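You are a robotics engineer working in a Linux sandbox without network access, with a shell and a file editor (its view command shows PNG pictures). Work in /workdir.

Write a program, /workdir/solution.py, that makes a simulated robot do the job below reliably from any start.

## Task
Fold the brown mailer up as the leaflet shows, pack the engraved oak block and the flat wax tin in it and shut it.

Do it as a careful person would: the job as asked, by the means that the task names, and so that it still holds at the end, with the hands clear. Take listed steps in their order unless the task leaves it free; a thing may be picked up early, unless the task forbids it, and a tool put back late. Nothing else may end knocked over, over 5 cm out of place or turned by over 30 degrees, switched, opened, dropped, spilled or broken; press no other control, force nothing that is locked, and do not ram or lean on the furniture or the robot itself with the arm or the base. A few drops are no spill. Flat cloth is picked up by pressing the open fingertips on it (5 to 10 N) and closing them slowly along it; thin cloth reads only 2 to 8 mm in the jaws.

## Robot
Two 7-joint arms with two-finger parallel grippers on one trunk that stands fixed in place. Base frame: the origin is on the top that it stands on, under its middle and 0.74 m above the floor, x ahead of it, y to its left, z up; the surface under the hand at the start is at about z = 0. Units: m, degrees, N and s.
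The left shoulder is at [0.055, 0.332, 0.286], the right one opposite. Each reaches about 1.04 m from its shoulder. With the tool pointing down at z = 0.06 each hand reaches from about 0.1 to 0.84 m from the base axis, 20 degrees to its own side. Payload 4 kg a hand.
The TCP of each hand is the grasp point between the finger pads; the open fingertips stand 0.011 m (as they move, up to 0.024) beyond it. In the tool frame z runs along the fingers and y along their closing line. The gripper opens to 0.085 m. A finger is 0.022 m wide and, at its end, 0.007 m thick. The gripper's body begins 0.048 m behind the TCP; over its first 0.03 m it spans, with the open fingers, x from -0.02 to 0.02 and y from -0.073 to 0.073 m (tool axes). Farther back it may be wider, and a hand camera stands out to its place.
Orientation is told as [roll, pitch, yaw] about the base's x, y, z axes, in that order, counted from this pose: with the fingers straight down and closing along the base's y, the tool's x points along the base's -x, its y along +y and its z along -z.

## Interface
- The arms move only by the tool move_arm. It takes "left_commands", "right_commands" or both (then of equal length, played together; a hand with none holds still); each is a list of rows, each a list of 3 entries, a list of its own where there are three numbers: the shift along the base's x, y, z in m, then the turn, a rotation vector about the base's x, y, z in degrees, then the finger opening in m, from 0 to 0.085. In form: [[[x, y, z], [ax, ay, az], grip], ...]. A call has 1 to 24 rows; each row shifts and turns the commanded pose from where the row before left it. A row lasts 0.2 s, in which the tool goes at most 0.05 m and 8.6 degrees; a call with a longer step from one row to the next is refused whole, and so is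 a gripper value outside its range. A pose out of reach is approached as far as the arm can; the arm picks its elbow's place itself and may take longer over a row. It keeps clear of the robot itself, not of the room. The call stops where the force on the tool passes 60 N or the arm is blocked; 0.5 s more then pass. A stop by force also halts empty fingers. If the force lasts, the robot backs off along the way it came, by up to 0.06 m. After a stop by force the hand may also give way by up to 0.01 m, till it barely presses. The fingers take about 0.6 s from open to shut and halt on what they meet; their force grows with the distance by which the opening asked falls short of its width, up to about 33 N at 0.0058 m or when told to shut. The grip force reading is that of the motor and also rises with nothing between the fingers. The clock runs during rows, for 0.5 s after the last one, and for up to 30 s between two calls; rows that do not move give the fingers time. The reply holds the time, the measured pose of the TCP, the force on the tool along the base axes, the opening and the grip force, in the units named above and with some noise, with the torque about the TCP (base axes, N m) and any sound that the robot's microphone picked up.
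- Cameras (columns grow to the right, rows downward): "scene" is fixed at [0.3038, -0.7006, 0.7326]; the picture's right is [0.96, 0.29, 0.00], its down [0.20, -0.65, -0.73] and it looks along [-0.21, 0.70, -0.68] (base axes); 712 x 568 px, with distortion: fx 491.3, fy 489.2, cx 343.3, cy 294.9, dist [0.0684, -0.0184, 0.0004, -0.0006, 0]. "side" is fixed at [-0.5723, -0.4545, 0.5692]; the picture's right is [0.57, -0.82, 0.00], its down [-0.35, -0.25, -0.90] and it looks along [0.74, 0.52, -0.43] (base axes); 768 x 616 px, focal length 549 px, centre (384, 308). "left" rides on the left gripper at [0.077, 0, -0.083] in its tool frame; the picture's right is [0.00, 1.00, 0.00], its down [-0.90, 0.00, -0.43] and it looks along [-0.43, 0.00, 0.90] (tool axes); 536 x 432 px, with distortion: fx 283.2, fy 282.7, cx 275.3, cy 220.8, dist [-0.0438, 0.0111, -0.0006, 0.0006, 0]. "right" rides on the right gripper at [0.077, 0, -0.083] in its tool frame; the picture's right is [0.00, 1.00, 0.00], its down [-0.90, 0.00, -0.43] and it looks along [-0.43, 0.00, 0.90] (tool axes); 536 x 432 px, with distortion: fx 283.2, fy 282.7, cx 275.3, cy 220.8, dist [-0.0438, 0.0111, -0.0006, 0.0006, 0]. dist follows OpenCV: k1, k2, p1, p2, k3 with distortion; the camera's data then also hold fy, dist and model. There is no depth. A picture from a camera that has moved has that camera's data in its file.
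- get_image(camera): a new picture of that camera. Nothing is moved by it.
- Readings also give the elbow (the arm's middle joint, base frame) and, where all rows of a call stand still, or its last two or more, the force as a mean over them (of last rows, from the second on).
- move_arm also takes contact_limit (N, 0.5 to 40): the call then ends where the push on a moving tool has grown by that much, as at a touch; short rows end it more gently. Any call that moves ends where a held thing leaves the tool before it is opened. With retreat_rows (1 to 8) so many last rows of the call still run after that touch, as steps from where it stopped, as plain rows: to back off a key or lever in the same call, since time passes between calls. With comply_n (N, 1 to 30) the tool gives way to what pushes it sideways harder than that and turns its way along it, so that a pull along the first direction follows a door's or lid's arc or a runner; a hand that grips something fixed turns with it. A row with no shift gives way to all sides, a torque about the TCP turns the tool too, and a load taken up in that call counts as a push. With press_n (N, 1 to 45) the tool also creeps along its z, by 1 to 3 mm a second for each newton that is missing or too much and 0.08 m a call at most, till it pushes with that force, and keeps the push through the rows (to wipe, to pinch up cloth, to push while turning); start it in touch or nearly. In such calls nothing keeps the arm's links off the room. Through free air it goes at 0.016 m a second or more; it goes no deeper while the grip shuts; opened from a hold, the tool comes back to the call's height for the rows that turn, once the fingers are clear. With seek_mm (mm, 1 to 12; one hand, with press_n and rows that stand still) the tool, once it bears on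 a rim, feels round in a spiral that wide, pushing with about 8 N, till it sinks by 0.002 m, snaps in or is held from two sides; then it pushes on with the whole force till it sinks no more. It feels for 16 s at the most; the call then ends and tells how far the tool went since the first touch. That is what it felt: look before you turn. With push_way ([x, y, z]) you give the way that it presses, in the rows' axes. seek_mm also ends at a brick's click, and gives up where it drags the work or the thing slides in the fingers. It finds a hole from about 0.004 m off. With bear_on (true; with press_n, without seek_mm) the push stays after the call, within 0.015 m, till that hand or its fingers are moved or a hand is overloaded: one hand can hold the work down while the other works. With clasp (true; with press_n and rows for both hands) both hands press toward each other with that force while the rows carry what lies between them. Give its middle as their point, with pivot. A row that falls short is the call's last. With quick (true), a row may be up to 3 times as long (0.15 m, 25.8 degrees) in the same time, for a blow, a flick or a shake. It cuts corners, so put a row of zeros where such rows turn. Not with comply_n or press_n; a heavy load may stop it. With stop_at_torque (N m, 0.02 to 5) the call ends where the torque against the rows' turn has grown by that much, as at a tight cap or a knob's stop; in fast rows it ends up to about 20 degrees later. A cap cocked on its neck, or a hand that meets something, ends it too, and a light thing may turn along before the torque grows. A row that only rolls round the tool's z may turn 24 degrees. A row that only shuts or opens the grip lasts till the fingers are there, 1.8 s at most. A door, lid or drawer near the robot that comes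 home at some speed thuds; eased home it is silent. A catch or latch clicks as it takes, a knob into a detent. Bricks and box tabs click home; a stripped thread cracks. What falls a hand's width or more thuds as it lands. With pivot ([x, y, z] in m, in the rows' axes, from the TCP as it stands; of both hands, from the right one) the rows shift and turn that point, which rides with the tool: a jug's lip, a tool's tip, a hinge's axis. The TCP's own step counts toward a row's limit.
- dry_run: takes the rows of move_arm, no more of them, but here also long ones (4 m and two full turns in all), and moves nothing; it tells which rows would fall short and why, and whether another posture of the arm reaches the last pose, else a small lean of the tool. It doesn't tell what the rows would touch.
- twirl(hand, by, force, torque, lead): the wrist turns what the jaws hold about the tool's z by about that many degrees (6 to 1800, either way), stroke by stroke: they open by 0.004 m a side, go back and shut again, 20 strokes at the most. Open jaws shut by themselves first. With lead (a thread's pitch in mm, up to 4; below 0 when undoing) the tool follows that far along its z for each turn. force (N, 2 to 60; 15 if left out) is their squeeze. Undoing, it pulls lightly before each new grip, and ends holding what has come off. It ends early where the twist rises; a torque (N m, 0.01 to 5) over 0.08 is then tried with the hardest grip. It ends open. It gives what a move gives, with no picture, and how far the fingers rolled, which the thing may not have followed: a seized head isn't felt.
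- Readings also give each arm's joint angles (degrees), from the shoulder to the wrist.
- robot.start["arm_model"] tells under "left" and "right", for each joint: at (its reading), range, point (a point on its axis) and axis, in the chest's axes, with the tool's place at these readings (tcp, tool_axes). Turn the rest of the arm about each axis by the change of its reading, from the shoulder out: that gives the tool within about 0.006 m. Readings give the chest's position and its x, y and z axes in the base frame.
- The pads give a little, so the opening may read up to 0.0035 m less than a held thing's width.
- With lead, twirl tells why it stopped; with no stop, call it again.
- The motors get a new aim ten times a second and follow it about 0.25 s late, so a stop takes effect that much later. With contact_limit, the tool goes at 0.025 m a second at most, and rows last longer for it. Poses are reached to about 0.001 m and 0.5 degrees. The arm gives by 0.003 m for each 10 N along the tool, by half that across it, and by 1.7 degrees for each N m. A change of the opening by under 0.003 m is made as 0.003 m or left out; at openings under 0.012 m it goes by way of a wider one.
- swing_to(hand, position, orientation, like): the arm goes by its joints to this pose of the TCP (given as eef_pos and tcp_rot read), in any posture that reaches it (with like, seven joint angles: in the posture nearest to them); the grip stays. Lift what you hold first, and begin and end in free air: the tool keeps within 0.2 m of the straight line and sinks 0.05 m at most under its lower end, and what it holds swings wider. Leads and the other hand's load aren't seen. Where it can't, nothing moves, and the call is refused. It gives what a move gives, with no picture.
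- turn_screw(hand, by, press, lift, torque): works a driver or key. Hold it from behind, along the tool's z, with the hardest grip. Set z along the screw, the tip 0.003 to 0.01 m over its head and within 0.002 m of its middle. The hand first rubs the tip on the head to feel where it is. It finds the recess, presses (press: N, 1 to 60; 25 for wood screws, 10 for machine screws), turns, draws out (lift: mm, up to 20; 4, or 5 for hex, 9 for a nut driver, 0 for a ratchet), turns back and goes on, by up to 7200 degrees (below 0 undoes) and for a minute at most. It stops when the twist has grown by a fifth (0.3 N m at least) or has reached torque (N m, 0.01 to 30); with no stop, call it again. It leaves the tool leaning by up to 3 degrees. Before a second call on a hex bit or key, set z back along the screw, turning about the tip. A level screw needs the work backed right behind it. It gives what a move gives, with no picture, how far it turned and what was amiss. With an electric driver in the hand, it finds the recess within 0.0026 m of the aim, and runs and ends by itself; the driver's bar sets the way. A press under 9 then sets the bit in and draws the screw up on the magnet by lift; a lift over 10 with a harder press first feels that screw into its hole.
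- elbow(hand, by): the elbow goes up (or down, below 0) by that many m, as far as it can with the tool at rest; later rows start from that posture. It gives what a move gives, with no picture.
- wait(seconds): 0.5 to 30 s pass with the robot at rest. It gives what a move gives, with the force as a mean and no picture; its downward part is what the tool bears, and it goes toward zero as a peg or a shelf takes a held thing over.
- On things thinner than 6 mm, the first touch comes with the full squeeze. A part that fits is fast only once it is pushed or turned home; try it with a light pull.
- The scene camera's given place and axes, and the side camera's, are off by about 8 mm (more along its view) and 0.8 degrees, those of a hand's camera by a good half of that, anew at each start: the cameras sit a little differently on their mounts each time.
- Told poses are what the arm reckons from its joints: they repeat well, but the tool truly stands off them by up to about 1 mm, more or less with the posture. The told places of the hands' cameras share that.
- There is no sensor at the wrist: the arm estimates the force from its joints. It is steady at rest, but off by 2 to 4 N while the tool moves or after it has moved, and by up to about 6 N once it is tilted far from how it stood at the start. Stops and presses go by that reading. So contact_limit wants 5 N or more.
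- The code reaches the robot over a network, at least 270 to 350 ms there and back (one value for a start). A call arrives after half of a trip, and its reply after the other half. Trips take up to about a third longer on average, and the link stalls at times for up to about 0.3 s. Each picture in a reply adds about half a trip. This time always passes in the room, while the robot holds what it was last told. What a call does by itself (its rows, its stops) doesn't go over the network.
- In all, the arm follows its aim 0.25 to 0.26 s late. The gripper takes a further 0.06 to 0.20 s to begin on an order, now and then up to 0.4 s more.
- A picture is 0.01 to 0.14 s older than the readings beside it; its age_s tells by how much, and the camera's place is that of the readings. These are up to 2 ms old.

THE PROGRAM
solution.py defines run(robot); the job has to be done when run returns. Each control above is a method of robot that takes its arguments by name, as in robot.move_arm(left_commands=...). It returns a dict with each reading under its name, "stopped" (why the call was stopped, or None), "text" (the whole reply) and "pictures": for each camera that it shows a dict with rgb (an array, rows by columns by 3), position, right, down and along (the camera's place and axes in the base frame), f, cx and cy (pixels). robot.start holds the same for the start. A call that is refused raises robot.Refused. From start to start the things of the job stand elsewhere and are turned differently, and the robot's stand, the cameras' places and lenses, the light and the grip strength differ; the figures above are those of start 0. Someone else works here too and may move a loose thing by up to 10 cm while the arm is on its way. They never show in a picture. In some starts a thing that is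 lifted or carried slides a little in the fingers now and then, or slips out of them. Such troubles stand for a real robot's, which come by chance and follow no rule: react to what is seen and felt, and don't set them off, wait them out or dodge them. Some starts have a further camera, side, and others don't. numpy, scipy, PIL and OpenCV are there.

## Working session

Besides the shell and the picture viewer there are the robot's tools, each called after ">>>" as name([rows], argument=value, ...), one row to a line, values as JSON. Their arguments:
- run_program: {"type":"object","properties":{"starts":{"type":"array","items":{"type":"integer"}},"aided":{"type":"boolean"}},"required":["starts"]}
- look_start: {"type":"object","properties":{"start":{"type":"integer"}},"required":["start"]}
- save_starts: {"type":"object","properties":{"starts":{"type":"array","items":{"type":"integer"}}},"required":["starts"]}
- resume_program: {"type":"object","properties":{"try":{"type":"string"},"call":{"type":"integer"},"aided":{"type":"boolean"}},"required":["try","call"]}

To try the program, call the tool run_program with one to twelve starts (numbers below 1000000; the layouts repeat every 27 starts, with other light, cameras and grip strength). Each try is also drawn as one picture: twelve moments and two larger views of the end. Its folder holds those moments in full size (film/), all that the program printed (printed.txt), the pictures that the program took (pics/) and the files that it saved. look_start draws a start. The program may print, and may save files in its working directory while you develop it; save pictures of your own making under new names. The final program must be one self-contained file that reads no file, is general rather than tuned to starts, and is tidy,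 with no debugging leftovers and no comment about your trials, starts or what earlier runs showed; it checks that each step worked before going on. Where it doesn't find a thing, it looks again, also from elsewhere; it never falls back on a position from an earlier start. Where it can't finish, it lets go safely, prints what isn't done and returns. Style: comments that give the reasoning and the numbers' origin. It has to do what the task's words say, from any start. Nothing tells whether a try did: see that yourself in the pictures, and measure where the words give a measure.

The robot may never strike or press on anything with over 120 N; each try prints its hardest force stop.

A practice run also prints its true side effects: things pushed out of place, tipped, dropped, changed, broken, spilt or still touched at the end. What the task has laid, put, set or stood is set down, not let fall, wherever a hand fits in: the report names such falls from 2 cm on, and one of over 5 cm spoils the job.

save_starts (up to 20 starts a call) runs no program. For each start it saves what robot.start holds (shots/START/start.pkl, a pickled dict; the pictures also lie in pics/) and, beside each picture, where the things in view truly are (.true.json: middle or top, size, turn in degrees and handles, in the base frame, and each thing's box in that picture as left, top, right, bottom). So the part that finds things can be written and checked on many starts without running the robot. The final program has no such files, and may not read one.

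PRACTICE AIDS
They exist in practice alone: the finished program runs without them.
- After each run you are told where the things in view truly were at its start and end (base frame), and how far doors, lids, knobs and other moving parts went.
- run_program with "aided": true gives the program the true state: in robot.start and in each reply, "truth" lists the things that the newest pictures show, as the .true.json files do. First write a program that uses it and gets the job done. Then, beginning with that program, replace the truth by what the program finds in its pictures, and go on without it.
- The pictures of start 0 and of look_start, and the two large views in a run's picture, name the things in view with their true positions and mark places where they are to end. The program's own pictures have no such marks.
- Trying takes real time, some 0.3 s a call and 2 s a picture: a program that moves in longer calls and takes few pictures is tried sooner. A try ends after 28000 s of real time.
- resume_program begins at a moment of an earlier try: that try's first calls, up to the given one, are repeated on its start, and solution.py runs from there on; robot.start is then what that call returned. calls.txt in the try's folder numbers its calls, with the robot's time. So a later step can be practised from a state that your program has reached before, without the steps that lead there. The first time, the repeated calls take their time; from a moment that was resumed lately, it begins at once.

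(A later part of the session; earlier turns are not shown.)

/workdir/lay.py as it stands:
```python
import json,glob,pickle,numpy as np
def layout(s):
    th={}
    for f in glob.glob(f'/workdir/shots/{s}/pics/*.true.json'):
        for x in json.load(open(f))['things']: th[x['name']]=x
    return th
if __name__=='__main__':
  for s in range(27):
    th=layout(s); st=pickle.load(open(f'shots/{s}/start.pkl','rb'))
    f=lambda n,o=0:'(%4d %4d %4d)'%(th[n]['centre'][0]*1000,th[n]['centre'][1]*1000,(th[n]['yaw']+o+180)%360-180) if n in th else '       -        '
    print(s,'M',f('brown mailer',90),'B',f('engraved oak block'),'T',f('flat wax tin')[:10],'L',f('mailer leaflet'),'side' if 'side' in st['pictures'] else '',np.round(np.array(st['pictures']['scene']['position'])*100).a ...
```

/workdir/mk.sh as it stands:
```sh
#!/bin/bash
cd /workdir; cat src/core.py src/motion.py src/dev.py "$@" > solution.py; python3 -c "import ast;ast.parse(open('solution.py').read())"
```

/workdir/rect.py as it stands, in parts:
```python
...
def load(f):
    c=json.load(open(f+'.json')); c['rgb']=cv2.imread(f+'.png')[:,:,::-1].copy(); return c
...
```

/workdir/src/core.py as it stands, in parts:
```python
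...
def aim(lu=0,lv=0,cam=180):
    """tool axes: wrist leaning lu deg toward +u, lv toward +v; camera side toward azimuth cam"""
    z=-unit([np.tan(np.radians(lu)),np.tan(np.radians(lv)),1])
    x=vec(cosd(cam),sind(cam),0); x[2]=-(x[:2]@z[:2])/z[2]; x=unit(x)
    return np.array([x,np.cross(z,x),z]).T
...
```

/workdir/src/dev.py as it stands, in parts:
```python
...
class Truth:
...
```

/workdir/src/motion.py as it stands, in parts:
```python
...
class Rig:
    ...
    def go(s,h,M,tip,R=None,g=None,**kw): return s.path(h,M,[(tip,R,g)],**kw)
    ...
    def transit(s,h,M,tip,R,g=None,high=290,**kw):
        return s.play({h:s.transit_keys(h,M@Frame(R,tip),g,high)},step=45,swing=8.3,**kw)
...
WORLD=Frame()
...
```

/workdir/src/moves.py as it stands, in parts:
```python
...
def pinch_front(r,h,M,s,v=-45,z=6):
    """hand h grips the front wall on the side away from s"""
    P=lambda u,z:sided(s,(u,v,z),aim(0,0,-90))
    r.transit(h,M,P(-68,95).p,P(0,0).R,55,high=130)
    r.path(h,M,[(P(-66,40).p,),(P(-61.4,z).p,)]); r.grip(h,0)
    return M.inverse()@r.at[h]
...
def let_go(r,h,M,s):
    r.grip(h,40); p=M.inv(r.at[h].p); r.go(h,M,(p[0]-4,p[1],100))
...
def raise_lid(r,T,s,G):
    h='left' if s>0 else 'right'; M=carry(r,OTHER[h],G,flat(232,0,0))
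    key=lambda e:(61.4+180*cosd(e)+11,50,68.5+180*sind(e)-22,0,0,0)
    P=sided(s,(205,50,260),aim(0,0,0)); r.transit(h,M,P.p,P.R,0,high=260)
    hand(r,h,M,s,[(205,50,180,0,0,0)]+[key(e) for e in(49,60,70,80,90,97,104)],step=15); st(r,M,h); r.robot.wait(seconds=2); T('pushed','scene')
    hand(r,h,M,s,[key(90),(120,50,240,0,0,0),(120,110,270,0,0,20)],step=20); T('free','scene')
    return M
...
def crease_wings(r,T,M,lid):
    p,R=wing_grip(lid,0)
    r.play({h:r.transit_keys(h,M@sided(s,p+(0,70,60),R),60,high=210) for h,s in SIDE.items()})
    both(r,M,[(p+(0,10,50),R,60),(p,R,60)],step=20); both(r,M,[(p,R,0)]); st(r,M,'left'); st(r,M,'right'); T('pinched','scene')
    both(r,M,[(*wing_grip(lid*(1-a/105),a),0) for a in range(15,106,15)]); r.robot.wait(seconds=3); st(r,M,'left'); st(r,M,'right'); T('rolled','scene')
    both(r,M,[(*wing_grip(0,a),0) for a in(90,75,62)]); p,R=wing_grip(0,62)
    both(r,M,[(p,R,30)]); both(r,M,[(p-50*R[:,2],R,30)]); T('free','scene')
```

View /workdir/start0/pics/000_scene.png

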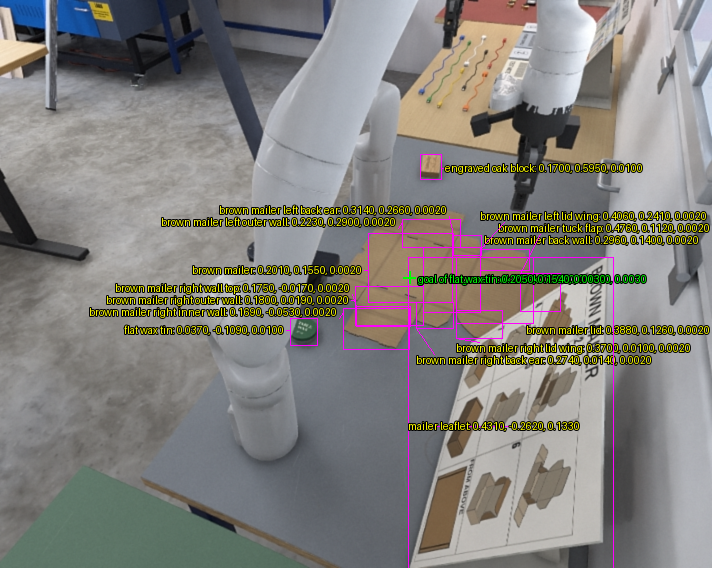

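```bash
cd /workdir; python3 lay.py; cat model.py; ls runs/035_start0; tail -25 runs/035_start0/calls.txt; tail -30 runs/035_start0/printed.txt
```

```text
0 M ( 201  155   -9) B ( 170  595   96) T (  37 -109 L ( 431 -262  -95) side [ 30 -70  73] [17 66 32] [37  5 29]  [0.1, 0.052, 0.019]
1 M ( 137   46    3) B ( 353  367  -67) T ( 255 -182 L ( 437 -311  -93) side [-21 -47  93] [46 42 23] [38 -2 33]  [0.1, 0.052, 0.019]
2 M ( 188  133    7) B ( 115  637  -56) T ( 150 -185 L ( 432 -220  -98) side [-94 -77 114] [ 6 80 24] [37  4 31]  [0.1, 0.052, 0.019]
3 M ( 196 -142 -161) B ( 207 -478 -158) T (  50  234 L        -         side [ 83  89 155] [37 -4 34] [ 45 -57  31]  
4 M ( 210  180  156) B (  70 -149 -175) T ( 140  617 L (-107  618   82) side [121 103 130] [ 6 68 33] [37  6 29]  
5 M ( 173  -80  178) B ( 209 -435  -59) T (  84  156 L        -         side [63 70 65] [37 -5 32] [ 39 -49  30]  
6 M ( 116  157    0) B ( 272  565  -87) T ( 156 -213 L ( 428 -216  -95) side [-36  75 122] [50 56 24] [38  2 31]  
7 M ( 126 -115    3) B (  62  181   60) T ( 195 -444 L ( 382 -574  -96) side [  6 -37 151] [37 -4 24] [ 41 -52  30]  
8 M ( 201  117  -27) B ( 173  425 -132) T ( 242 -147 L        -         side [-90 -73 134] [ 6 80 28] [37  6 32]  
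9 M ( 169  159   13) B ( 145  552   86) T ( 121 -228 L ( 441 -226  -96) side [-94 -81 114] [ 6 80 29] [37  5 28]  
10 M ( 205  -94  153) B ( 194 -449  -10) T ( 151  205 L        -         side [100 114 127] [54 -4 30] [  6 -80  28]  
11 M ( 145 -119  -15) B ( 335   81  127) T (  59 -544 L ( 392 -576  -96) side [-24  40  64] [37 -5 29] [ 44 -46  32]  
12 M ( 195  127  -23) B ( 276  426   70) T ( 243 -129 L ( 441 -326  -96) side [ 38 -63  94] [51 56 26] [38  2 32]  
13 M ( 171  139 -167) B (  59 -208   34) T ( 314  508 L        -         side [108 -96 109] [43 62 26] [38  2 23]  
14 M ( 142  146  163) B ( 201 -122  110) T (  51  610 L        -         side [37 97 82] [39 46 31] [38  1 29]  
15 M ( 207  -83 -168) B ( 185 -560 -154) T (  36  155 L        -         side [100  78 154] [37 -4 24] [  6 -80  28]  
16 M ( 153  132   14) B ( 171  568  -43) T (  23 -103 L ( 433 -311  -96) side [-31 -52  91] [21 78 27] [38  2 31]  
17 M ( 173  111    8) B ( 262  386  -89) T ( 156 -222 L        -         side [-25 -41  92] [42 50 29] [37  6 33]  
18 M ( 213   86   -8) B ( 358  300   38) T (  78 -214 L ( 430 -322  -99) side [ -65 -114  119] [47 46 27] [45 -8 26]  
19 M ( 200  126   25) B ( 181  427   92) T ( 140 -210 L        -         side [ 28 -78  73] [38 50 33] [38  3 32]  
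20 M ( 110  161   -1) B ( 249  489  -36) T ( 119 -151 L ( 405 -270  -97) side [-23 -63 127] [42 62 26] [37  6 26]  
21 M ( 120 -135  177) B ( 221 -455  -53) T ( 212  301 L        -         side [ 6 61 93] [54 -5 33] [ 41 -58  29]  
22 M ( 141  120 -174) B (  15 -143   27) T ( 287  480 L        -         side [42 97 69] [43 46 26] [37  3 25]  
23 M ( 160  144 -162) B (  54 -176   43) T ( 232  455 L        -         side [ 38 108  67] [44 55 31] [38  3 26]  
24 M ( 176   87  -13) B ( 175  400  -37) T ( 221 -133 L        -         side [-31 -69 119] [45 57 27] [38  3 26]  
25 M ( 147  160   -1) B ( 190  494  -43) T ( 101 -225 L ( 431 -317  -92) side [-52 -99 143] [ 6 68 34] [38  1 33]  
26 M ( 191   86  -16) B ( 192  543   77) T ( 205 -330 L        -         side [ 30 106 131] [ 9 80 25] [37  3 28]  
import sys; sys.path.insert(0,'/workdir/src')
from core import *
import pickle, functools
np.set_printoptions(suppress=True,precision=1,linewidth=160)
def prims(g):
    h=g/2; zt=tip_len(g); a=38.9-45.8*g/85; D=(30.6+31.7*cosd(a),-83.5+31.7*sind(a))
    boxes={'pad':((-11,h,zt-38),(11,h+7,zt)),'fol':((-11,h+2,zt-44),(11,h+12,zt-9)),
           'base':((-30,0,-104),(30,42,-68)),'cam':((30,0,-116),(100,25,-83)),'sbox':((-57,0,-126),(-30,20,-86)),'mod':((30,0,-165),(83,45,-141))}
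    caps={'kn':((h+6,zt-45),(h+24,zt-51),6,14),'coup':((h+24,zt-51),D,7,11),'drv':((30.6,-83.5),D,8,11),'spr':((13.2,-77.5),(h+6,zt-44),6,19.5)}
    cyl={'body':(38,-138,-104),'wrist':(46,-355,-138)}
    return boxes,caps,cyl
def _ext(*d):
    d=np.stack(d,-1); return np.linalg.norm(np.maximum(d,0),axis=-1)+np.minimum(d.max(-1),0)
def sdf_parts(q,g):
    x,y,z=q[:,0],np.abs(q[:,1]),q[:,2]; B,C,Y=prims(g); out={}
    for n,(lo,hi) in B.items():
        out[n]=_ext(np.maximum(lo[0]-x,x-hi[0]),np.maximum(lo[1]-y,y-hi[1]) if lo[1]>0 else y-hi[1],np.maximum(lo[2]-z,z-hi[2]))
    for n,(a,b,r,w) in C.items():
        a=np.array(a);d=np.array(b)-a; t=np.clip(((y-a[0])*d[0]+(z-a[1])*d[1])/(d@d),0,1)
        out[n]=_ext(np.hypot(y-a[0]-t*d[0],z-a[1]-t*d[1])-r,np.abs(x)-w)
    for n,(r,z0,z1) in Y.items(): out[n]=_ext(np.hypot(x,y)-r,np.maximum(z0-z,z-z1))
    return out
@functools.lru_cache(None)
def hand_pts(g):
    G=np.stack(np.meshgrid(np.arange(-60,102,5.),np.arange(-75,76,5.),np.arange(-360,30,5.),indexing='ij'),-1).reshape(-1,3)
    f=lambda q:np.min(list(sdf_parts(q,g).values()),0)
    d=f(G); k=np.abs(d)<2.6; G=G[k]; d=d[k]
    n=np.stack([f(G+e*.01)-d for e in np.eye(3)],-1)/.01
    G=G-n*d[:,None]
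    return G[(G[:,2]>-110)|(np.arange(len(G))%3==0)]
@functools.lru_cache(None)
def panel_pts(n,step=4):
    poly=np.array(PANELS[n][3],np.float32); out=[]
    for a,b in zip(poly,np.roll(poly,-1,0)):
        k=max(1,int(np.linalg.norm(b-a)/2)); out+=list(a+(b-a)*np.arange(k)[:,None]/k)
    lo,hi=poly.min(0),poly.max(0)
    for u in np.arange(lo[0],hi[0],step):
        for v in np.arange(lo[1],hi[1],step):
            if cv2.pointPolygonTest(poly,(float(u),float(v)),False)>0: out.append((u,v))
    out=np.array(out,float); return np.c_[out,np.full(len(out),1.5)]
def tcp_frame(tip,R,g): return Frame(R,np.asarray(tip,float)-R[:,2]*24)
def vs_panels(T,g,ang,M=Frame()):
    res=[]
    for n,F in panel_frames(ang).items():
        d=sdf_parts(T.inv(M(F(panel_pts(n)))),g)
        res+=[(v.min()-1.5,k,n) for k,v in d.items()]
    return sorted(res)
def env_d(P,leaf=True):
    x,y,z=P.T; out={}
    out['mastbase']=_ext(np.hypot(x,y)-52,z-48)
    out['plate']=_ext(np.abs(x+20)-90,np.abs(y)-28,np.abs(z-102)-14)
    out['pole']=np.hypot(x+np.maximum(z-110,0)*.176,y)-21
    out['armbase']=_ext(np.hypot(x-60,np.abs(y)-330)-48,z-335)
    if leaf:
        out['leaflet']=_ext((310+np.maximum(y+270,0)*.1+.5*z-x)*.894,y-0,z-268)
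        out['wall']=530-x
    return out
def vs_env(T,g,leaf=True):
    P=T(hand_pts(round(g))); d=env_d(P,leaf); r=[(v.min(),'hand',k) for k,v in d.items()]
    r.append((P[hand_pts(round(g))[:,2]<-18,2].min(),'hand','table'))
    return sorted(r)
def vs_hand(T1,g1,T2,g2):
    d=sdf_parts(T1.inv(T2(hand_pts(round(g2)))),g1); return sorted((v.min(),k,'other') for k,v in d.items())
S0=pickle.load(open('/workdir/shots/0/start.pkl','rb'))
class Arm:
    def __init__(s,h,start=S0):
        m=start['arm_model'][h]; s.q0=np.array(m['at']); s.rng=np.array(m['range']); c=np.array(start['chest position'])
        s.pt=(np.array(m['point'])+c)*1000; s.ax=np.array([unit(a) for a in m['axis']]); s.T0=Frame(Rotation.from_matrix(np.array(m['tool_axes']).T).as_matrix(),(np.array(m['tcp'])+c)*1000)
        s.q=np.array(start[h+'_joint angles'],float); s.h=h
    def fk(s,q):
        F=Frame(); pts=[];axs=[]
        for i in range(7):
            pts.append(F(s.pt[i])); axs.append(F.R@s.ax[i])
            R=turn(s.ax[i]*(q[i]-s.q0[i])); F=F@Frame(R,s.pt[i]-R@s.pt[i])
        return F@s.T0,np.array(pts),np.array(axs)
    def ik(s,T,q=None,it=12,k=.15):
        q=(s.q if q is None else q).copy()
        for i in range(it):
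            F,p,a=s.fk(q); e=np.r_[T.p-F.p,np.radians(turn_of(T.R@F.R.T))*200]
            J=np.r_[np.cross(a,F.p-p).T,a.T*200]; free=np.ones(7)
            for _ in range(3):
                Jf=J*free; Ji=Jf.T@np.linalg.inv(Jf@Jf.T+25*np.eye(6))
                w=np.zeros(7); w[2]=-k*np.radians(q[2])*(i<it-3)
                dq=np.degrees(Ji@e+(np.eye(7)-Ji@Jf)@(w*free))
                dq*=min(1,15/max(abs(dq).max(),1e-9))
                bad=(q+dq<s.rng[:,0])|(q+dq>s.rng[:,1])
                if not bad.any(): break
                free[bad]=0
            q=np.clip(q+dq,s.rng[:,0],s.rng[:,1])
        F,p,a=s.fk(q)
        return q,np.linalg.norm(T.p-F.p),np.linalg.norm(turn_of(T.R@F.R.T))
    def seed(s,T):
        """analytic-ish elbow-up seed"""
        W=T.p-310*T.R[:,2]; az=np.degrees(np.arctan2(W[1]-s.pt[0,1],W[0]-s.pt[0,0])); sg=s.ax[0,2]
        best=None
        for j5 in(0,60,-60):
            for j6 in(40,-30):
                q=vec(az*sg,25,0,125,j5,j6,0)
                F=s.fk(q)[0]; a=s.fk(q)[2][6]
                q[6]=np.clip(np.degrees(np.arctan2(np.cross(F.R[:,0],T.R[:,0])@a,F.R[:,0]@T.R[:,0])),-170,170)
                q,e,r=s.ik(T,q,30); c=e*10+r*30+abs(q[2])+abs(q[4])*.3
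                if best is None or c<best[0]: best=(c,q)
        s.q=best[1]; return s.q
SH={'left':vec(60,330,286),'right':vec(60,-330,286)}
def check(keys,M,h,other=None,leaf=True,lim=12,ik=True,tag=''):
    """keys: list of (tip,R,g,angles) in the mailer frame"""
    arm=Arm(h); print('==',tag,h)
    for i,(tip,R,g,ang) in enumerate(keys):
        T=M@tcp_frame(tip,R,g); r=vs_panels(T,g,ang,M)+vs_env(T,g,leaf)
        if other: r+=vs_hand(T,g,M@tcp_frame(*other[:3]),other[2])[:1]
        seen=set();txt=[]
        for d,a,b in sorted(r):
            k=(a in('pad','fol'),b)
            if d<(lim if b!='other' else 40) and k not in seen: seen.add(k); txt.append(f'{a}/{b} {d:.0f}')
        W=T.p-310*T.R[:,2]; s=''
        if ik:
            if i==0: arm.seed(T)
            else:
                for t in np.arange(1,5)/4: arm.q,e,re=arm.ik(Frame(turn(turn_of(T.R@Tp.R.T)*t)@Tp.R,Tp.p+(T.p-Tp.p)*t),it=6)
            arm.q,e,re=arm.ik(T,it=5); s=' '.join(f'{x:.0f}' for x in arm.q)+(f' ERR {e:.0f} {re:.0f}' if e>1 or re>1 else '')
        Tp=T
        print(np.round(tip).astype(int),f'W{np.linalg.norm(W-SH[h]):.0f}',s,'|',', '.join(txt))
def draw(M,ang,hands,out='v/a.png',views=((-150,25),(-90,0),(180,0),(180,89)),k=1.0,c=None):
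    ims=[]; c=M.p+vec(0,0,120) if c is None else c
    for az,el in views:
        a=-vec(cosd(az)*cosd(el),sind(az)*cosd(el),sind(el)); r=unit(np.cross(a,[0,0,1])); d=np.cross(a,r)
        im=np.full((520,620,3),255,np.uint8); pr=lambda P:np.c_[(P-c)@r*k+310,(P-c)@d*k+260].astype(np.int32)
        for n,F in panel_frames(ang).items():
            P=np.array(PANELS[n][3],float); cv2.polylines(im,[pr(M(F(np.c_[P,np.full(len(P),1.5)])))],True,(30,90,160),1,cv2.LINE_AA)
        for (tip,R,g,*_),col in zip(hands,((200,60,0),(0,140,0),(0,0,200),(120,0,120))):
            for x,y in pr((M@tcp_frame(tip,R,g))(hand_pts(round(g)))): cv2.circle(im,(int(x),int(y)),0,col)
        ims.append(im)
    cv2.imwrite(out,np.vstack([np.hstack(ims[:2]),np.hstack(ims[2:])]) if len(ims)==4 else np.hstack(ims))
if __name__=='__main__':
    for s in (1,5,9):
        st=pickle.load(open(f'shots/{s}/start.pkl','rb'))
        for h in SH:
            T=Arm(h).fk(st[h+'_joint angles'])[0]; print(T.p,np.array(st[h+'_eef_pos'])*1000,T.R[:,0])
    draw(flat(220,0,0),dict(front=90,back=90,fearL=90,bearL=45,outerR=45),[((-61,-60,3),aim(0,0,-90),3),((0,120,60),aim(0,0,180),85)])
def touch(ang,name,uv,R,g=0,z=None):
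    """tip at which the hand just touches the outside of the panel near uv"""
    F=panel_frames(ang)[name]; n=-F.R[:,2]; p=F((*uv,0))+n*30; P=F(panel_pts(name,2))
    if z is not None: p[2]=z
    for i in range(12):
        d=np.min(list(sdf_parts(tcp_frame(p,R,g).inv(P),g).values()))-1.5; p=p-n*d*.9
    return p
MI=np.diag([1,-1,1.])
def mir(k):
    tip,R,g,A=k; A={(n[:-1]+{'L':'R','R':'L'}[n[-1]] if n[-1] in 'LR' else n):a for n,a in A.items()}
    return (MI@np.asarray(tip,float),MI@R@MI,g,A)
calls.txt
film
film.png
pics
printed.txt
solution.py
209 378.5 s move_arm
210 380.0 s move_arm
211 381.4 s move_arm
212 383.0 s move_arm
213 388.1 s swing_to
214 392.0 s swing_to
215 396.9 s swing_to
216 398.4 s move_arm
217 400.3 s move_arm
218 401.7 s move_arm
219 404.0 s move_arm
220 405.6 s move_arm
221 409.1 s swing_to
222 412.5 s swing_to
223 416.0 s swing_to
224 417.4 s move_arm
225 419.6 s move_arm
226 421.4 s move_arm
227 423.4 s move_arm
228 423.8 s get_image
229 427.7 s move_arm
230 435.9 s swing_to
231 437.7 s move_arm
232 439.2 s move_arm
233 444.5 s move_arm
  File "solution.py", line 103, in go
    def go(s,h,M,tip,R=None,g=None,**kw): return s.path(h,M,[(tip,R,g)],**kw)
                                                 ~~~~~~^^^^^^^^^^^^^^^^^^^^^^
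  File "solution.py", line 102, in path
    return s.play({h:out},**kw)
           ~~~~~~^^^^^^^^^^^^^^
  File "solution.py", line 93, in play
    if 'out of reach' in s.last['text']: raise RuntimeError(s.last['text'])
                                         ^^^^^^^^^^^^^^^^^^^^^^^^^^^^^^^^^^
RuntimeError: t: 444.5
left_eef_pos: [0.2797, 0.2004, 0.1939]
left_tcp_rot: [0.0, 0.1, 90.1]
left_force: [0.0, -0.3, 0.8]
left_moment: [-0.28, 0.02, -0.02]
left_grip_width: 0.0592
left_grip_force: 0.0
left_joint angles: [46.3, 1.6, 16.6, 128.7, -0.6, 49.8, 60.6]
left_elbow: [0.0731, 0.324, 0.7059]
right_eef_pos: [0.0398, -0.1079, 0.0455]
right_tcp_rot: [0.5, -5.9, 180.0]
right_force: [1.1, 0.3, 0.1]
right_moment: [-0.09, 0.13, 0.1]
right_grip_width: 0.0757
right_grip_force: 0.0
right_joint angles: [39.4, 55.0, -75.9, 144.9, 76.9, 48.4, -175.2]
right_elbow: [0.3298, -0.121, 0.5319]
right hand out of reach, approached as far as the arm can: row 3 (row 3: joint 4, 7 at its end (1 is at the shoulder); short by 0.02 m and 0.0 degrees)
right joints allow a turn about the tool's z of: [30.0, -360.0]
chest position: [0.0, 0.0001, 0.286]
chest axes: [[1.0, 0.0, 0.0], [0.0, 1.0, 0.0], [0.0, 0.0, 1.0]]
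```

View /workdir/runs/035_start0/film.png

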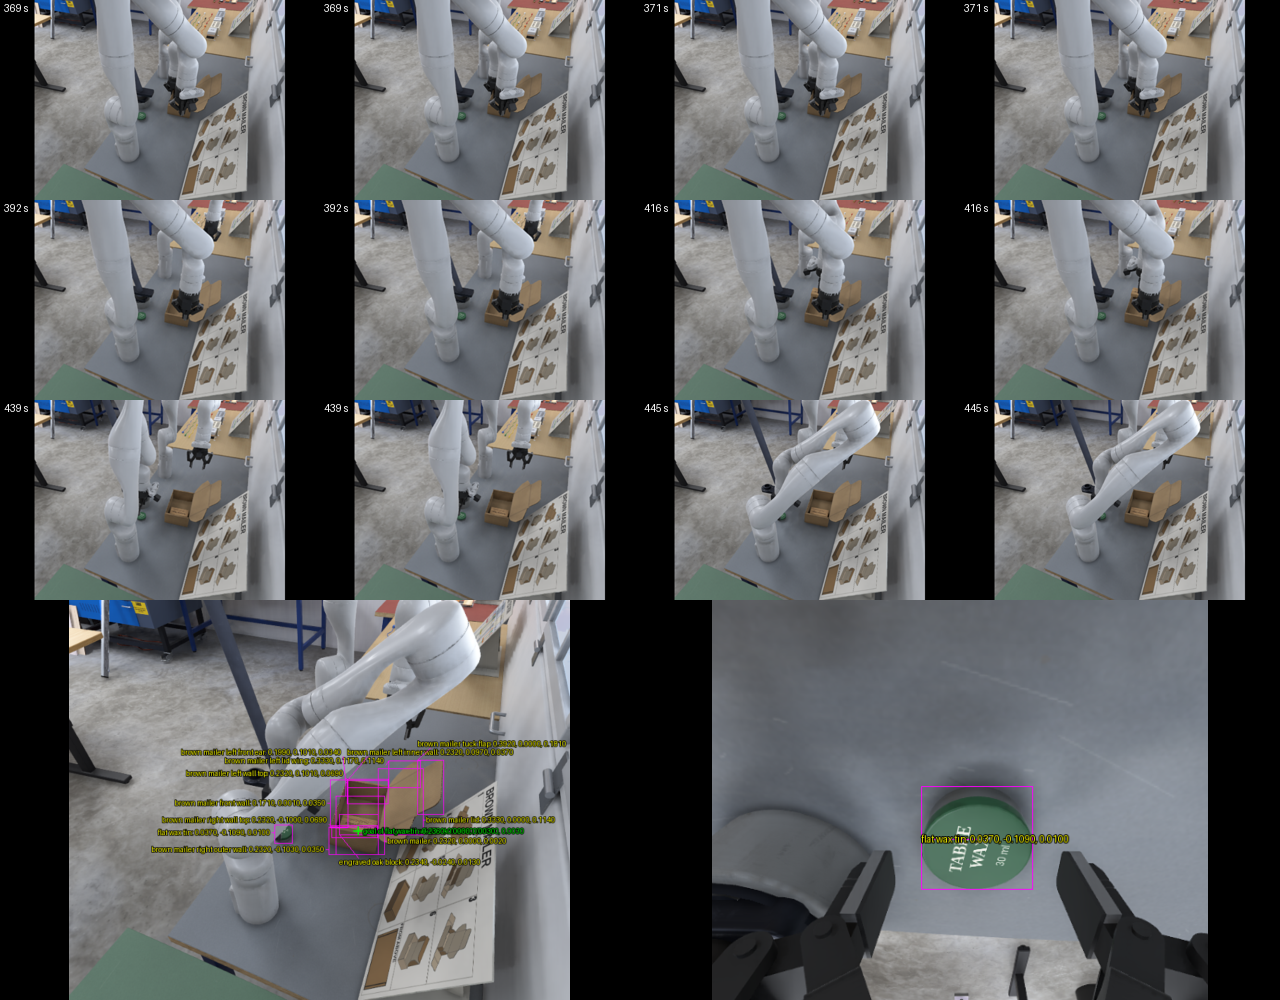

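```bash
cd /workdir; head -c 2500 runs/035_start0/printed.txt; echo; cat e5.py e4.py; ls v | head -50; cat mont.py rect.py lay.py
```

```text
TRUE  (array([232.2,  65.2]), 0, 'z', 0.002, 'tilt', 0) back=90 fearL=90 front=90 innerL=98 innerR=98 lid=-41 outerL=90 outerR=90 topL=82 topR=81 wingR=-1
 l 404.0 [169.6 595.1   2.5] F [ 1.1 -1.5  1.5] g 51.9 33 q [-65, 32, 4, 136, -11, 12, -17]  
 l 419.6 [  2.  -23.4   5.7] F [ 0.2 -0.7 -1.1] g 51.9 33 q [63, 37, -1, 116, 2, 26, 114]  
TRUE packed (array([232.2,   0.4]), 0, 'z', 0.002, 'tilt', 0) back=90 fearR=90 front=90 innerL=98 innerR=98 lid=-42 outerL=90 outerR=90 topL=82 topR=81 wingR=-1
 l 423.4 [233.8 -23.5 129.7] F [ 1.  -1.7 -1.9] g 59.2 0 q [62, 23, -2, 110, 1, 48, 115]  
Traceback (most recent call last):
  File "solution.py", line 293, in run
    r.transit(h,WORLD,(*xy,60),R,75,high=150); r.go(h,WORLD,(*xy,2),step=20); r.grip(h,0); st(r,WORLD,h)
                                               ~~~~^^^^^^^^^^^^^^^^^^^^^^^^^
  File "solution.py", line 103, in go
    def go(s,h,M,tip,R=None,g=None,**kw): return s.path(h,M,[(tip,R,g)],**kw)
                                                 ~~~~~~^^^^^^^^^^^^^^^^^^^^^^
  File "solution.py", line 102, in path
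    return s.play({h:out},**kw)
           ~~~~~~^^^^^^^^^^^^^^
  File "solution.py", line 93, in play
    if 'out of reach' in s.last['text']: raise RuntimeError(s.last['text'])
                                         ^^^^^^^^^^^^^^^^^^^^^^^^^^^^^^^^^^
RuntimeError: t: 444.5
left_eef_pos: [0.2797, 0.2004, 0.1939]
left_tcp_rot: [0.0, 0.1, 90.1]
left_force: [0.0, -0.3, 0.8]
left_moment: [-0.28, 0.02, -0.02]
left_grip_width: 0.0592
left_grip_force: 0.0
left_joint angles: [46.3, 1.6, 16.6, 128.7, -0.6, 49.8, 60.6]
left_elbow: [0.0731, 0.324, 0.7059]
right_eef_pos: [0.0398, -0.1079, 0.0455]
right_tcp_rot: [0.5, -5.9, 180.0]
right_force: [1.1, 0.3, 0.1]
right_moment: [-0.09, 0.13, 0.1]
right_grip_width: 0.0757
right_grip_force: 0.0
right_joint angles: [39.4, 55.0, -75.9, 144.9, 76.9, 48.4, -175.2]
right_elbow: [0.3298, -0.121, 0.5319]
right hand out of reach, approached as far as the arm can: row 3 (row 3: joint 4, 7 at its end (1 is at the shoulder); short by 0.02 m and 0.0 degrees)
right joints allow a turn about the tool's z of: [30.0, -360.0]
chest position: [0.0, 0.0001, 0.286]
chest axes: [[1.0, 0.0, 0.0], [0.0, 1.0, 0.0], [0.0, 0.0, 1.0]]

def run(robot):
    r=Rig(robot); T=Truth(r); M=stand(1,232,66)
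    r.go('left',M,(0,101,90)); seat(r,T,'left',M,1)
    r.transit('left',WORLD,(300,250,150),aim(0,0,60),high=150)
    G=M.inverse()@r.at['right']; M=carry(r,'right',G,stand(-1,205,30))
    let_go(r,'right',M,1); r.transit('right',WORLD,(260,-160,150),aim(0,0,-60),0,high=150); M=T('released','scene'); T('','left')
    G=pinch_front(r,'left',M,-1); st(r,M,'left')
    ears(r,T,-1,G); settle(r,'right'); M=side_wall(r,T,-1,G); seat(r,T,'right',M,-1)
    r.transit('right',WORLD,(260,-160,150),aim(0,0,-60),0,high=150); T('end','scene'); robot.wait(seconds=1)
def run(robot):
    r=Rig(robot); T=Truth(r); s=1; h='left'; o='right'; M=stand(s,232,66)
    G=r.at[o]
    P=sided(s,(-8,280,12),aim(20,32,80)); r.transit(h,M,P.p,P.R,0,high=130); st(r,M,h)
    r.play({o:[(Frame(G.R,G.p+vec(6,0,38)),0)]},step=10); st(r,M,o); T('pitched',h); T('','scene')
    hand(r,h,M,s,[(-8,270,8,20,32,80),(-8,246,8,20,32,80)],step=10); st(r,M,h); T('under',h)
    K=[sided(s,*wall_key(*k,u=0)) for k in WALL]
    r.play({o:[(G,0)],h:[(M@K[0],0)]},step=10); st(r,M,h); T('down',h)
    def part(i,j): r.play({h:[(M@K[k],WALL[k][6]) for k in range(i,j)]},step=14); st(r,M,h); T(str(WALL[j-1][:3]),h)
    for i,j in((1,4),(4,7),(7,9),(9,11),(11,12),(12,13)): part(i,j)
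    r.go(h,M,(0,s*99,22),sided(s,(0,0,0),aim(0,0,0)).R,14); r.grip(h,0); st(r,M,h); T('pinched',h)
    r.grip(h,45); st(r,M,h); r.go(h,M,(0,s*99,130)); T('free',h); T('free','scene')
a.png
b.png
import sys,cv2,numpy as np
def mont(files,out,cols=3,w=600,labels=None):
    ims=[]
    for i,f in enumerate(files):
        im=cv2.imread(f) if isinstance(f,str) else f
        h=int(im.shape[0]*w/im.shape[1]); im=cv2.resize(im,(w,h),interpolation=cv2.INTER_AREA if w<im.shape[1] else cv2.INTER_CUBIC)
        lab=labels[i] if labels else (f[-34:] if isinstance(f,str) else str(i))
        cv2.putText(im,lab,(3,14),0,0.45,(0,255,255),1)
        ims.append(im)
    H=max(i.shape[0] for i in ims)
    ims=[np.pad(i,((0,H-i.shape[0]),(0,0),(0,0))) for i in ims]
    while len(ims)%cols: ims.append(ims[0]*0)
    cv2.imwrite(out,np.vstack([np.hstack(ims[i:i+cols]) for i in range(0,len(ims),cols)]))
if __name__=='__main__':
    mont(sys.argv[4:],sys.argv[1],int(sys.argv[2]),int(sys.argv[3]))
import cv2,json,numpy as np
def load(f):
    c=json.load(open(f+'.json')); c['rgb']=cv2.imread(f+'.png')[:,:,::-1].copy(); return c
def project(c,P):
    P=np.asarray(P,float)-np.array(c['position'])
    x=P@np.array(c['right']);y=P@np.array(c['down']);z=P@np.array(c['along'])
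    x=x/z;y=y/z
    if 'dist' in c:
        k1,k2,p1,p2,k3=c['dist']; r=x*x+y*y; g=1+k1*r+k2*r*r+k3*r**3
        x,y=x*g+2*p1*x*y+p2*(r+2*x*x),y*g+p1*(r+2*y*y)+2*p2*x*y
    return np.stack([c['f']*x+c['cx'],c.get('fy',c['f'])*y+c['cy']],-1)
import json,glob,pickle,numpy as np
def layout(s):
    th={}
    for f in glob.glob(f'/workdir/shots/{s}/pics/*.true.json'):
        for x in json.load(open(f))['things']: th[x['name']]=x
    return th
if __name__=='__main__':
  for s in range(27):
    th=layout(s); st=pickle.load(open(f'shots/{s}/start.pkl','rb'))
    f=lambda n,o=0:'(%4d %4d %4d)'%(th[n]['centre'][0]*1000,th[n]['centre'][1]*1000,(th[n]['yaw']+o+180)%360-180) if n in th else '       -        '
    print(s,'M',f('brown mailer',90),'B',f('engraved oak block'),'T',f('flat wax tin')[:10],'L',f('mailer leaflet'),'side' if 'side' in st['pictures'] else '',np.round(np.array(st['pictures']['scene']['position'])*100).astype(int),np.round(np.array(st['left_eef_pos'])*100).astype(int),np.round(np.array(st['right_eef_pos'])*100).astype(int),[k for k in th if not k.startswith(('brown','engr','flat','mailer'))] or '',th['engraved oak block']['size'] if s<3 else '')
```

```bash
cd /workdir; cat > e7.py <<'EOF'
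def run(robot):
  try:
    r=Rig(robot); T=Truth(r); M=T('','scene')
    r.go('left',M,(-40,20,130))
    G=pinch_front(r,'left',M,-1,z=30); raise_lid(r,T,-1,G); let_go(r,'left',M,-1)
    r.transit('left',WORLD,(200,150,210),aim(0,0,-90),high=210); r.transit('right',WORLD,(300,-210,250),aim(0,0,90),high=250); M=T('','scene'); robot.wait(seconds=.5)
    crease_wings(r,T,M,T.ang['lid']); robot.wait(seconds=1)
  except Exception as e: print('ERR',repr(e)[-400:])
EOF
./mk.sh src/moves.py e7.py
```

```text
(no output)
```

>>> resume_program(try="035_start0", call=227, aided=true)

```text
start 0: the program ran to its end; ended at 483 s after 25 calls; force stops 0; side effects: sample mailer right dust is still touched; sample mailer left dust is still touched; picture: runs/036_start0/film.png
truly, at the start (base frame, m): brown mailer middle [0.201, 0.155, 0.002], turned -99.0 degrees; engraved oak block middle [0.17, 0.595, 0.01], turned 96.0 degrees; brown mailer inside top [0.205, 0.154, 0.003], turned -99.0 degrees; flat wax tin middle [0.037, -0.109, 0.01], turned -10.0 degrees; brown mailer right lid wing middle [0.37, 0.01, 0.002], turned to 0.0 degrees (shut 90.0, open 0.0); brown mailer lid middle [0.388, 0.126, 0.002], turned to -0.0 degrees (shut 90.0, open 0.0); brown mailer right back ear middle [0.274, 0.014, 0.002], turned to 0.0 degrees (shut 90.0, open 0.0); brown mailer back wall middle [0.296, 0.14, 0.002], turned to -0.0 degrees (shut 90.0, open 0.0); brown mailer tuck flap middle [0.476, 0.112, 0.002], turned to -0.0 degrees (shut 90.0, open 0.0); brown mailer left lid wing middle [0.406, 0.241, 0.002], turned to 0.0 degrees (shut 90.0, open 0.0); brown mailer right outer wall middle [0.18, 0.019, 0.002], turned to 0.0 degrees (shut 90.0,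 open 0.0); brown mailer right wall top middle [0.175, -0.017, 0.002], turned to 0.0 degrees (shut 90.0, open 0.0); brown mailer left back ear middle [0.314, 0.266, 0.002], turned to 0.0 degrees (shut 90.0, open 0.0); brown mailer right inner wall middle [0.169, -0.053, 0.002], turned to 0.0 degrees (shut 90.0, open 0.0); mailer leaflet middle [0.431, -0.262, 0.133], turned -95.0 degrees; brown mailer left outer wall middle [0.223, 0.29, 0.002], turned to 0.0 degrees (shut 90.0, open 0.0)
truly, at the end (base frame, m): brown mailer middle [0.234, -0.001, 0.002], turned -90.0 degrees; engraved oak block middle [0.235, -0.025, 0.013], turned -180.0 degrees; brown mailer inside top [0.238, -0.001, 0.003], turned -90.0 degrees; flat wax tin middle [0.037, -0.109, 0.01], turned -10.0 degrees; brown mailer left lid wing middle [0.27, 0.088, 0.13], turned to 97.5 degrees (shut 90.0, open 0.0); brown mailer right lid wing middle [0.27, -0.086, 0.13], turned to 104.7 degrees (shut 90.0, open 0.0); brown mailer tuck flap middle [0.294, -0.001, 0.219], turned to 1.0 degrees (shut 90.0, open 0.0); brown mailer lid middle [0.295, -0.001, 0.129], turned to -0.9 degrees (shut 90.0, open 0.0); brown mailer left wall top middle [0.234, 0.1, 0.069], turned to 81.5 degrees (shut 90.0, open 0.0); brown mailer right wall top middle [0.234, -0.101, 0.069], turned to 81.2 degrees (shut 90.0, open 0.0); brown mailer left inner wall middle [0.234, 0.096, 0.037], turned to 97.8 degrees (shut 90.0, open 0.0); brown mailer right inner wall middle [0.234, -0.097, 0.037], turned to 98.1 degrees (shut 90.0, open 0.0); brown mailer left outer wall middle [0.234, 0.103, 0.035], turned to 89.6 degrees (shut 90.0, open 0.0); brown mailer right outer wall middle [0.234, -0.104, 0.035], turned to 89.7 degrees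 (shut 90.0, open 0.0); brown mailer left front ear middle [0.2, 0.099, 0.034], turned to 89.6 degrees (shut 90.0, open 0.0); brown mailer back wall middle [0.295, -0.001, 0.036], turned to 90.6 degrees (shut 90.0, open 0.0)
truly, parts that move: brown mailer right lid wing turns from 90 (shut) to 0 (open) degrees: 0 at the start, -1.4 to 104.7 on the way, 104.7 at the end; brown mailer lid turns from 90 (shut) to 0 (open) degrees: -0 at the start, -41.6 to 14.7 on the way, -0.9 at the end; brown mailer right back ear turns from 90 (shut) to 0 (open) degrees: 0 at the start, 0 to 0 on the way, 0 at the end; brown mailer back wall turns from 90 (shut) to 0 (open) degrees: -0 at the start, -0 to 90.9 on the way, 90.6 at the end; brown mailer tuck flap turns from 90 (shut) to 0 (open) degrees: -0 at the start, -0.5 to 1.1 on the way, 1 at the end; brown mailer left lid wing turns from 90 (shut) to 0 (open) degrees: 0 at the start, -0.5 to 97.5 on the way, 97.5 at the end; brown mailer right outer wall turns from 90 (shut) to 0 (open) degrees: 0 at the start, 0 to 89.7 on the way, 89.7 at the end; brown mailer right wall top turns from 90 (shut) to 0 (open) degrees: 0 at the start, 0 to 81.2 on the way, 81.2 at the end
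TRUE  (array([232.2,   0.4]), 0, 'z', 0.002, 'tilt', 0) back=90 fearL=90 front=90 innerL=98 innerR=98 lid=-42 outerL=90 outerR=90 topL=82 topR=81 wingR=-1
 r 448.5 [ 29.1 -50.3 221.3] F [ 2.7 -0.5 -0.8] g 0.0 23 q [80, 9, 31, 110, -6, 62, -47]  
TRUE pushed (array([232.2,  -0.3]), 0, 'z', 0.002, 'tilt', 0) back=91 fearL=90 front=90 innerL=98 innerR=98 lid=15 outerL=90 topL=82 topR=81 tuck=1 wingR=-1
TRUE free (array([232.4,   0. ]), 0, 'z', 0.002, 'tilt', 0) back=91 fearL=90 front=90 innerL=98 innerR=98 outerL=90 outerR=90 topL=82 topR=81 tuck=1
TRUE  (array([232.2,  -0.1]), 0, 'z', 0.002, 'tilt', 0) back=91 fearL=90 front=90 innerL=98 outerL=90 topL=82 topR=81 tuck=1 wingR=-1
 l 477.8 [ 59.7 128.2 152. ] F [ 2.5 -0.6  0.3] g 2.9 28 q [146, -42, 82, 130, 46, 56, 0]  
 r 477.8 [  60.9 -128.5  152.8] F [-0.3  0.9 -0.6] g 2.9 28 q [67, 7, 40, 129, -20, 42, 76]  
TRUE pinched (array([232.4,  -0.2]), 0, 'z', 0.002, 'tilt', 0) back=91 fearL=90 innerL=98 innerR=98 outerL=90 outerR=90 topL=82 topR=81
ERR .19, 0.23]\nright_grip_width: 0.0033\nright_grip_force: 27.4\nright_joint angles: [99.6, 11.6, 45.3, 125.3, 1.7, 43.0, -71.3]\nright_elbow: [0.0521, -0.2409, 0.6973]\nleft joints allow a turn about the tool's z of: [300.0, -60.0]\nright joints allow a turn about the tool's z of: [150.0, -260.0]\nchest position: [0.0, 0.0001, 0.286]\nchest axes: [[1.0, 0.0, 0.0], [0.0, 1.0, 0.0], [0.0, 0.0, 1.0]]")
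```

View /workdir/runs/036_start0/film.png

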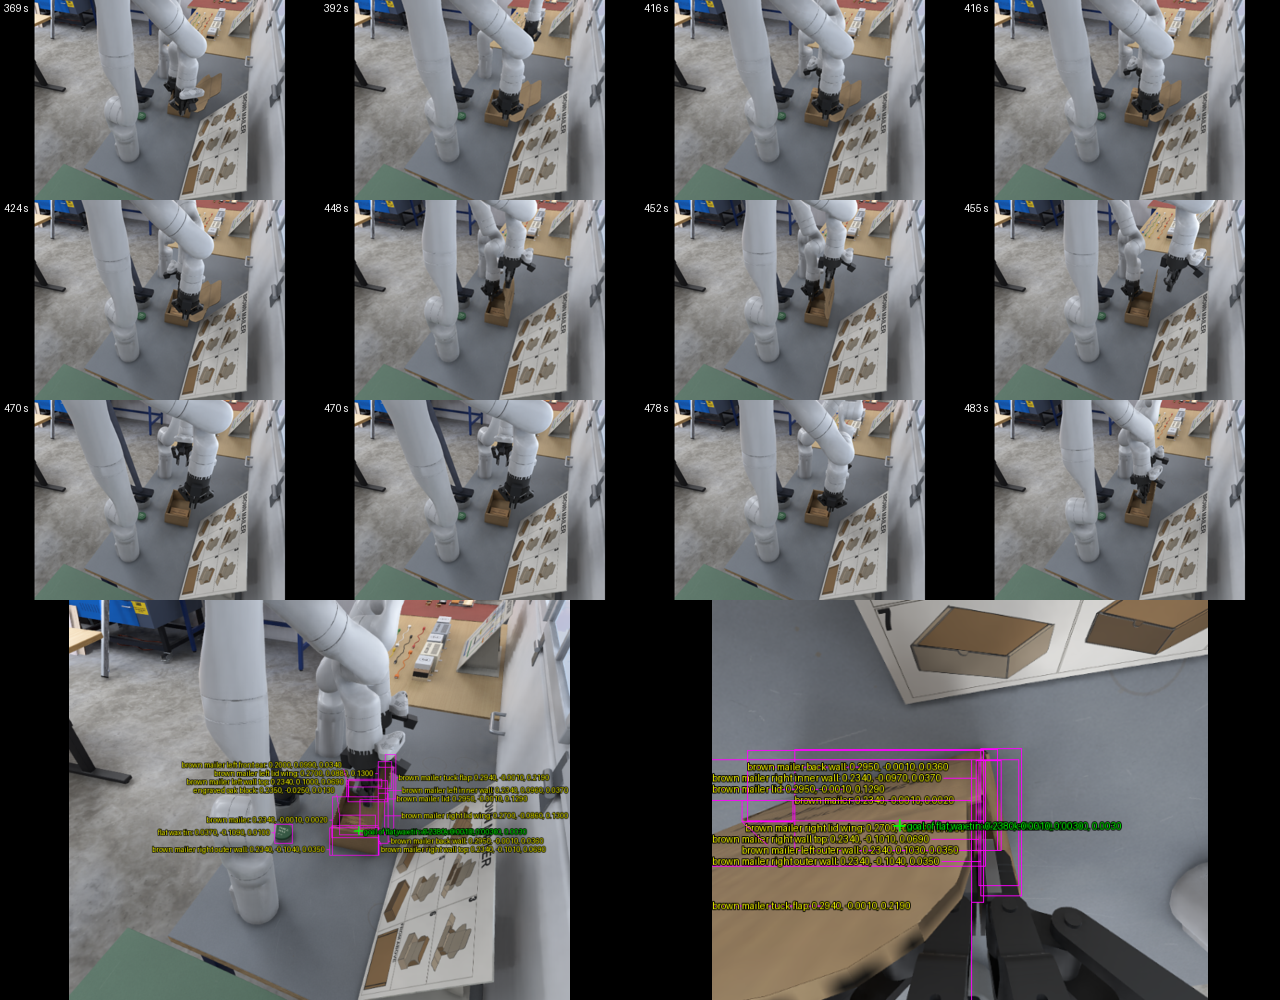

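```bash
cd /workdir; tail -28 runs/036_start0/calls.txt; ls runs/036_start0/pics; python3 - <<'EOF'
import json,glob
f=sorted(glob.glob('shots/0/pics/*scene.true.json'))[0]
for x in json.load(open(f))['things']: print(x)
EOF
```

```text
225 419.6 s move_arm
226 421.4 s move_arm
227 423.4 s move_arm
228 423.8 s get_image
229 425.5 s move_arm
230 431.2 s move_arm
231 434.2 s move_arm
232 436.4 s move_arm
233 438.0 s move_arm
234 439.1 s move_arm
235 443.0 s move_arm
236 448.5 s move_arm
237 451.3 s wait
238 451.7 s get_image
239 454.7 s move_arm
240 455.1 s get_image
241 456.6 s move_arm
242 458.6 s move_arm
243 464.2 s move_arm
244 466.0 s move_arm
245 469.9 s move_arm
246 470.3 s get_image
247 471.9 s wait
248 473.9 s move_arm
249 476.1 s move_arm
250 477.8 s move_arm
251 478.4 s get_image
252 482.9 s move_arm
280_scene.json
280_scene.png
291_scene.json
291_scene.png
293_scene.json
293_scene.png
299_scene.json
299_scene.png
304_scene.json
304_scene.png
{'name': 'brown mailer', 'centre': [0.201, 0.155, 0.002], 'size': [0.206, 0.123, 0.003], 'yaw': -99.0, 'tilt': 0, 'foot_top_z': [0.0, 0.003], 'box': [368, 233, 452, 302]}
{'name': 'engraved oak block', 'centre': [0.17, 0.595, 0.01], 'size': [0.1, 0.052, 0.019], 'yaw': 96.0, 'tilt': 0, 'foot_top_z': [0.0, 0.019], 'box': [420, 154, 441, 179]}
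{'name': 'brown mailer inside', 'top': [0.205, 0.154, 0.003], 'size': [0.162, 0.096], 'yaw': -99.0}
{'name': 'flat wax tin', 'centre': [0.037, -0.109, 0.01], 'size': [0.055, 0.055, 0.02], 'yaw': -10.0, 'tilt': 0, 'foot_top_z': [0.0, 0.02], 'box': [290, 318, 317, 345]}
{'name': 'brown mailer right lid wing', 'centre': [0.37, 0.01, 0.002], 'handles': [[0.379, -0.017, 0.002]], 'moves': 'turns', 'axis': [-0.99, 0.15, 0.0], 'pivot': [0.372, 0.035, 0.002], 'now': 0.0, 'shut_open': [90.0, 0.0], 'box': [456, 310, 502, 338]}
{'name': 'brown mailer lid', 'centre': [0.388, 0.126, 0.002], 'moves': 'turns', 'axis': [-0.15, -0.99, 0.0], 'pivot': [0.328, 0.135, 0.002], 'now': -0.0, 'shut_open': [90.0, 0.0], 'box': [456, 257, 533, 323]}
{'name': 'brown mailer right back ear', 'centre': [0.274, 0.014, 0.002], 'handles': [[0.267, -0.007, 0.002]], 'moves': 'turns', 'axis': [-0.99, 0.15, 0.0], 'pivot': [0.281, 0.041, 0.002], 'now': 0.0, 'shut_open': [90.0, 0.0], 'box': [416, 302, 453, 328]}
{'name': 'brown mailer back wall', 'centre': [0.296, 0.14, 0.002], 'moves': 'turns', 'axis': [-0.15, -0.99, 0.0], 'pivot': [0.262, 0.145, 0.002], 'now': -0.0, 'shut_open': [90.0, 0.0], 'box': [423, 247, 480, 312]}
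{'name': 'brown mailer tuck flap', 'centre': [0.476, 0.112, 0.002], 'handles': [[0.498, 0.108, 0.002]], 'moves': 'turns', 'axis': [-0.15, -0.99, 0.0], 'pivot': [0.447, 0.116, 0.002], 'now': -0.0, 'shut_open': [90.0, 0.0], 'box': [520, 273, 560, 311]}
{'name': 'brown mailer left lid wing', 'centre': [0.406, 0.241, 0.002], 'handles': [[0.422, 0.264, 0.002]], 'moves': 'turns', 'axis': [0.99, -0.15, 0.0], 'pivot': [0.4, 0.217, 0.002], 'now': 0.0, 'shut_open': [90.0, 0.0], 'box': [480, 249, 529, 270]}
{'name': 'brown mailer right outer wall', 'centre': [0.18, 0.019, 0.002], 'moves': 'turns', 'axis': [-0.99, 0.15, 0.0], 'pivot': [0.186, 0.053, 0.002], 'now': 0.0, 'shut_open': [90.0, 0.0], 'box': [355, 286, 423, 325]}
{'name': 'brown mailer right wall top', 'centre': [0.175, -0.017, 0.002], 'moves': 'turns', 'axis': [-0.99, 0.15, 0.0], 'pivot': [0.175, -0.014, 0.002], 'now': 0.0, 'shut_open': [90.0, 0.0], 'box': [356, 306, 410, 326]}
{'name': 'brown mailer left back ear', 'centre': [0.314, 0.266, 0.002], 'handles': [[0.313, 0.288, 0.002]], 'moves': 'turns', 'axis': [0.99, -0.15, 0.0], 'pivot': [0.311, 0.239, 0.002], 'now': 0.0, 'shut_open': [90.0, 0.0], 'box': [453, 235, 481, 255]}
{'name': 'brown mailer right inner wall', 'centre': [0.169, -0.053, 0.002], 'handles': [[0.165, -0.078, 0.002]], 'moves': 'turns', 'axis': [-0.99, 0.15, 0.0], 'pivot': [0.174, -0.02, 0.002], 'now': 0.0, 'shut_open': [90.0, 0.0], 'box': [343, 308, 409, 349]}
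{'name': 'mailer leaflet', 'centre': [0.431, -0.262, 0.133], 'size': [0.42, 0.193, 0.265], 'yaw': -95.0, 'tilt': 0, 'foot_top_z': [0.0, 0.265], 'box': [408, 257, 613, 596]}
{'name': 'brown mailer left outer wall', 'centre': [0.223, 0.29, 0.002], 'moves': 'turns', 'axis': [0.99, -0.15, 0.0], 'pivot': [0.217, 0.257, 0.002], 'now': 0.0, 'shut_open': [90.0, 0.0], 'box': [402, 219, 460, 247]}
```

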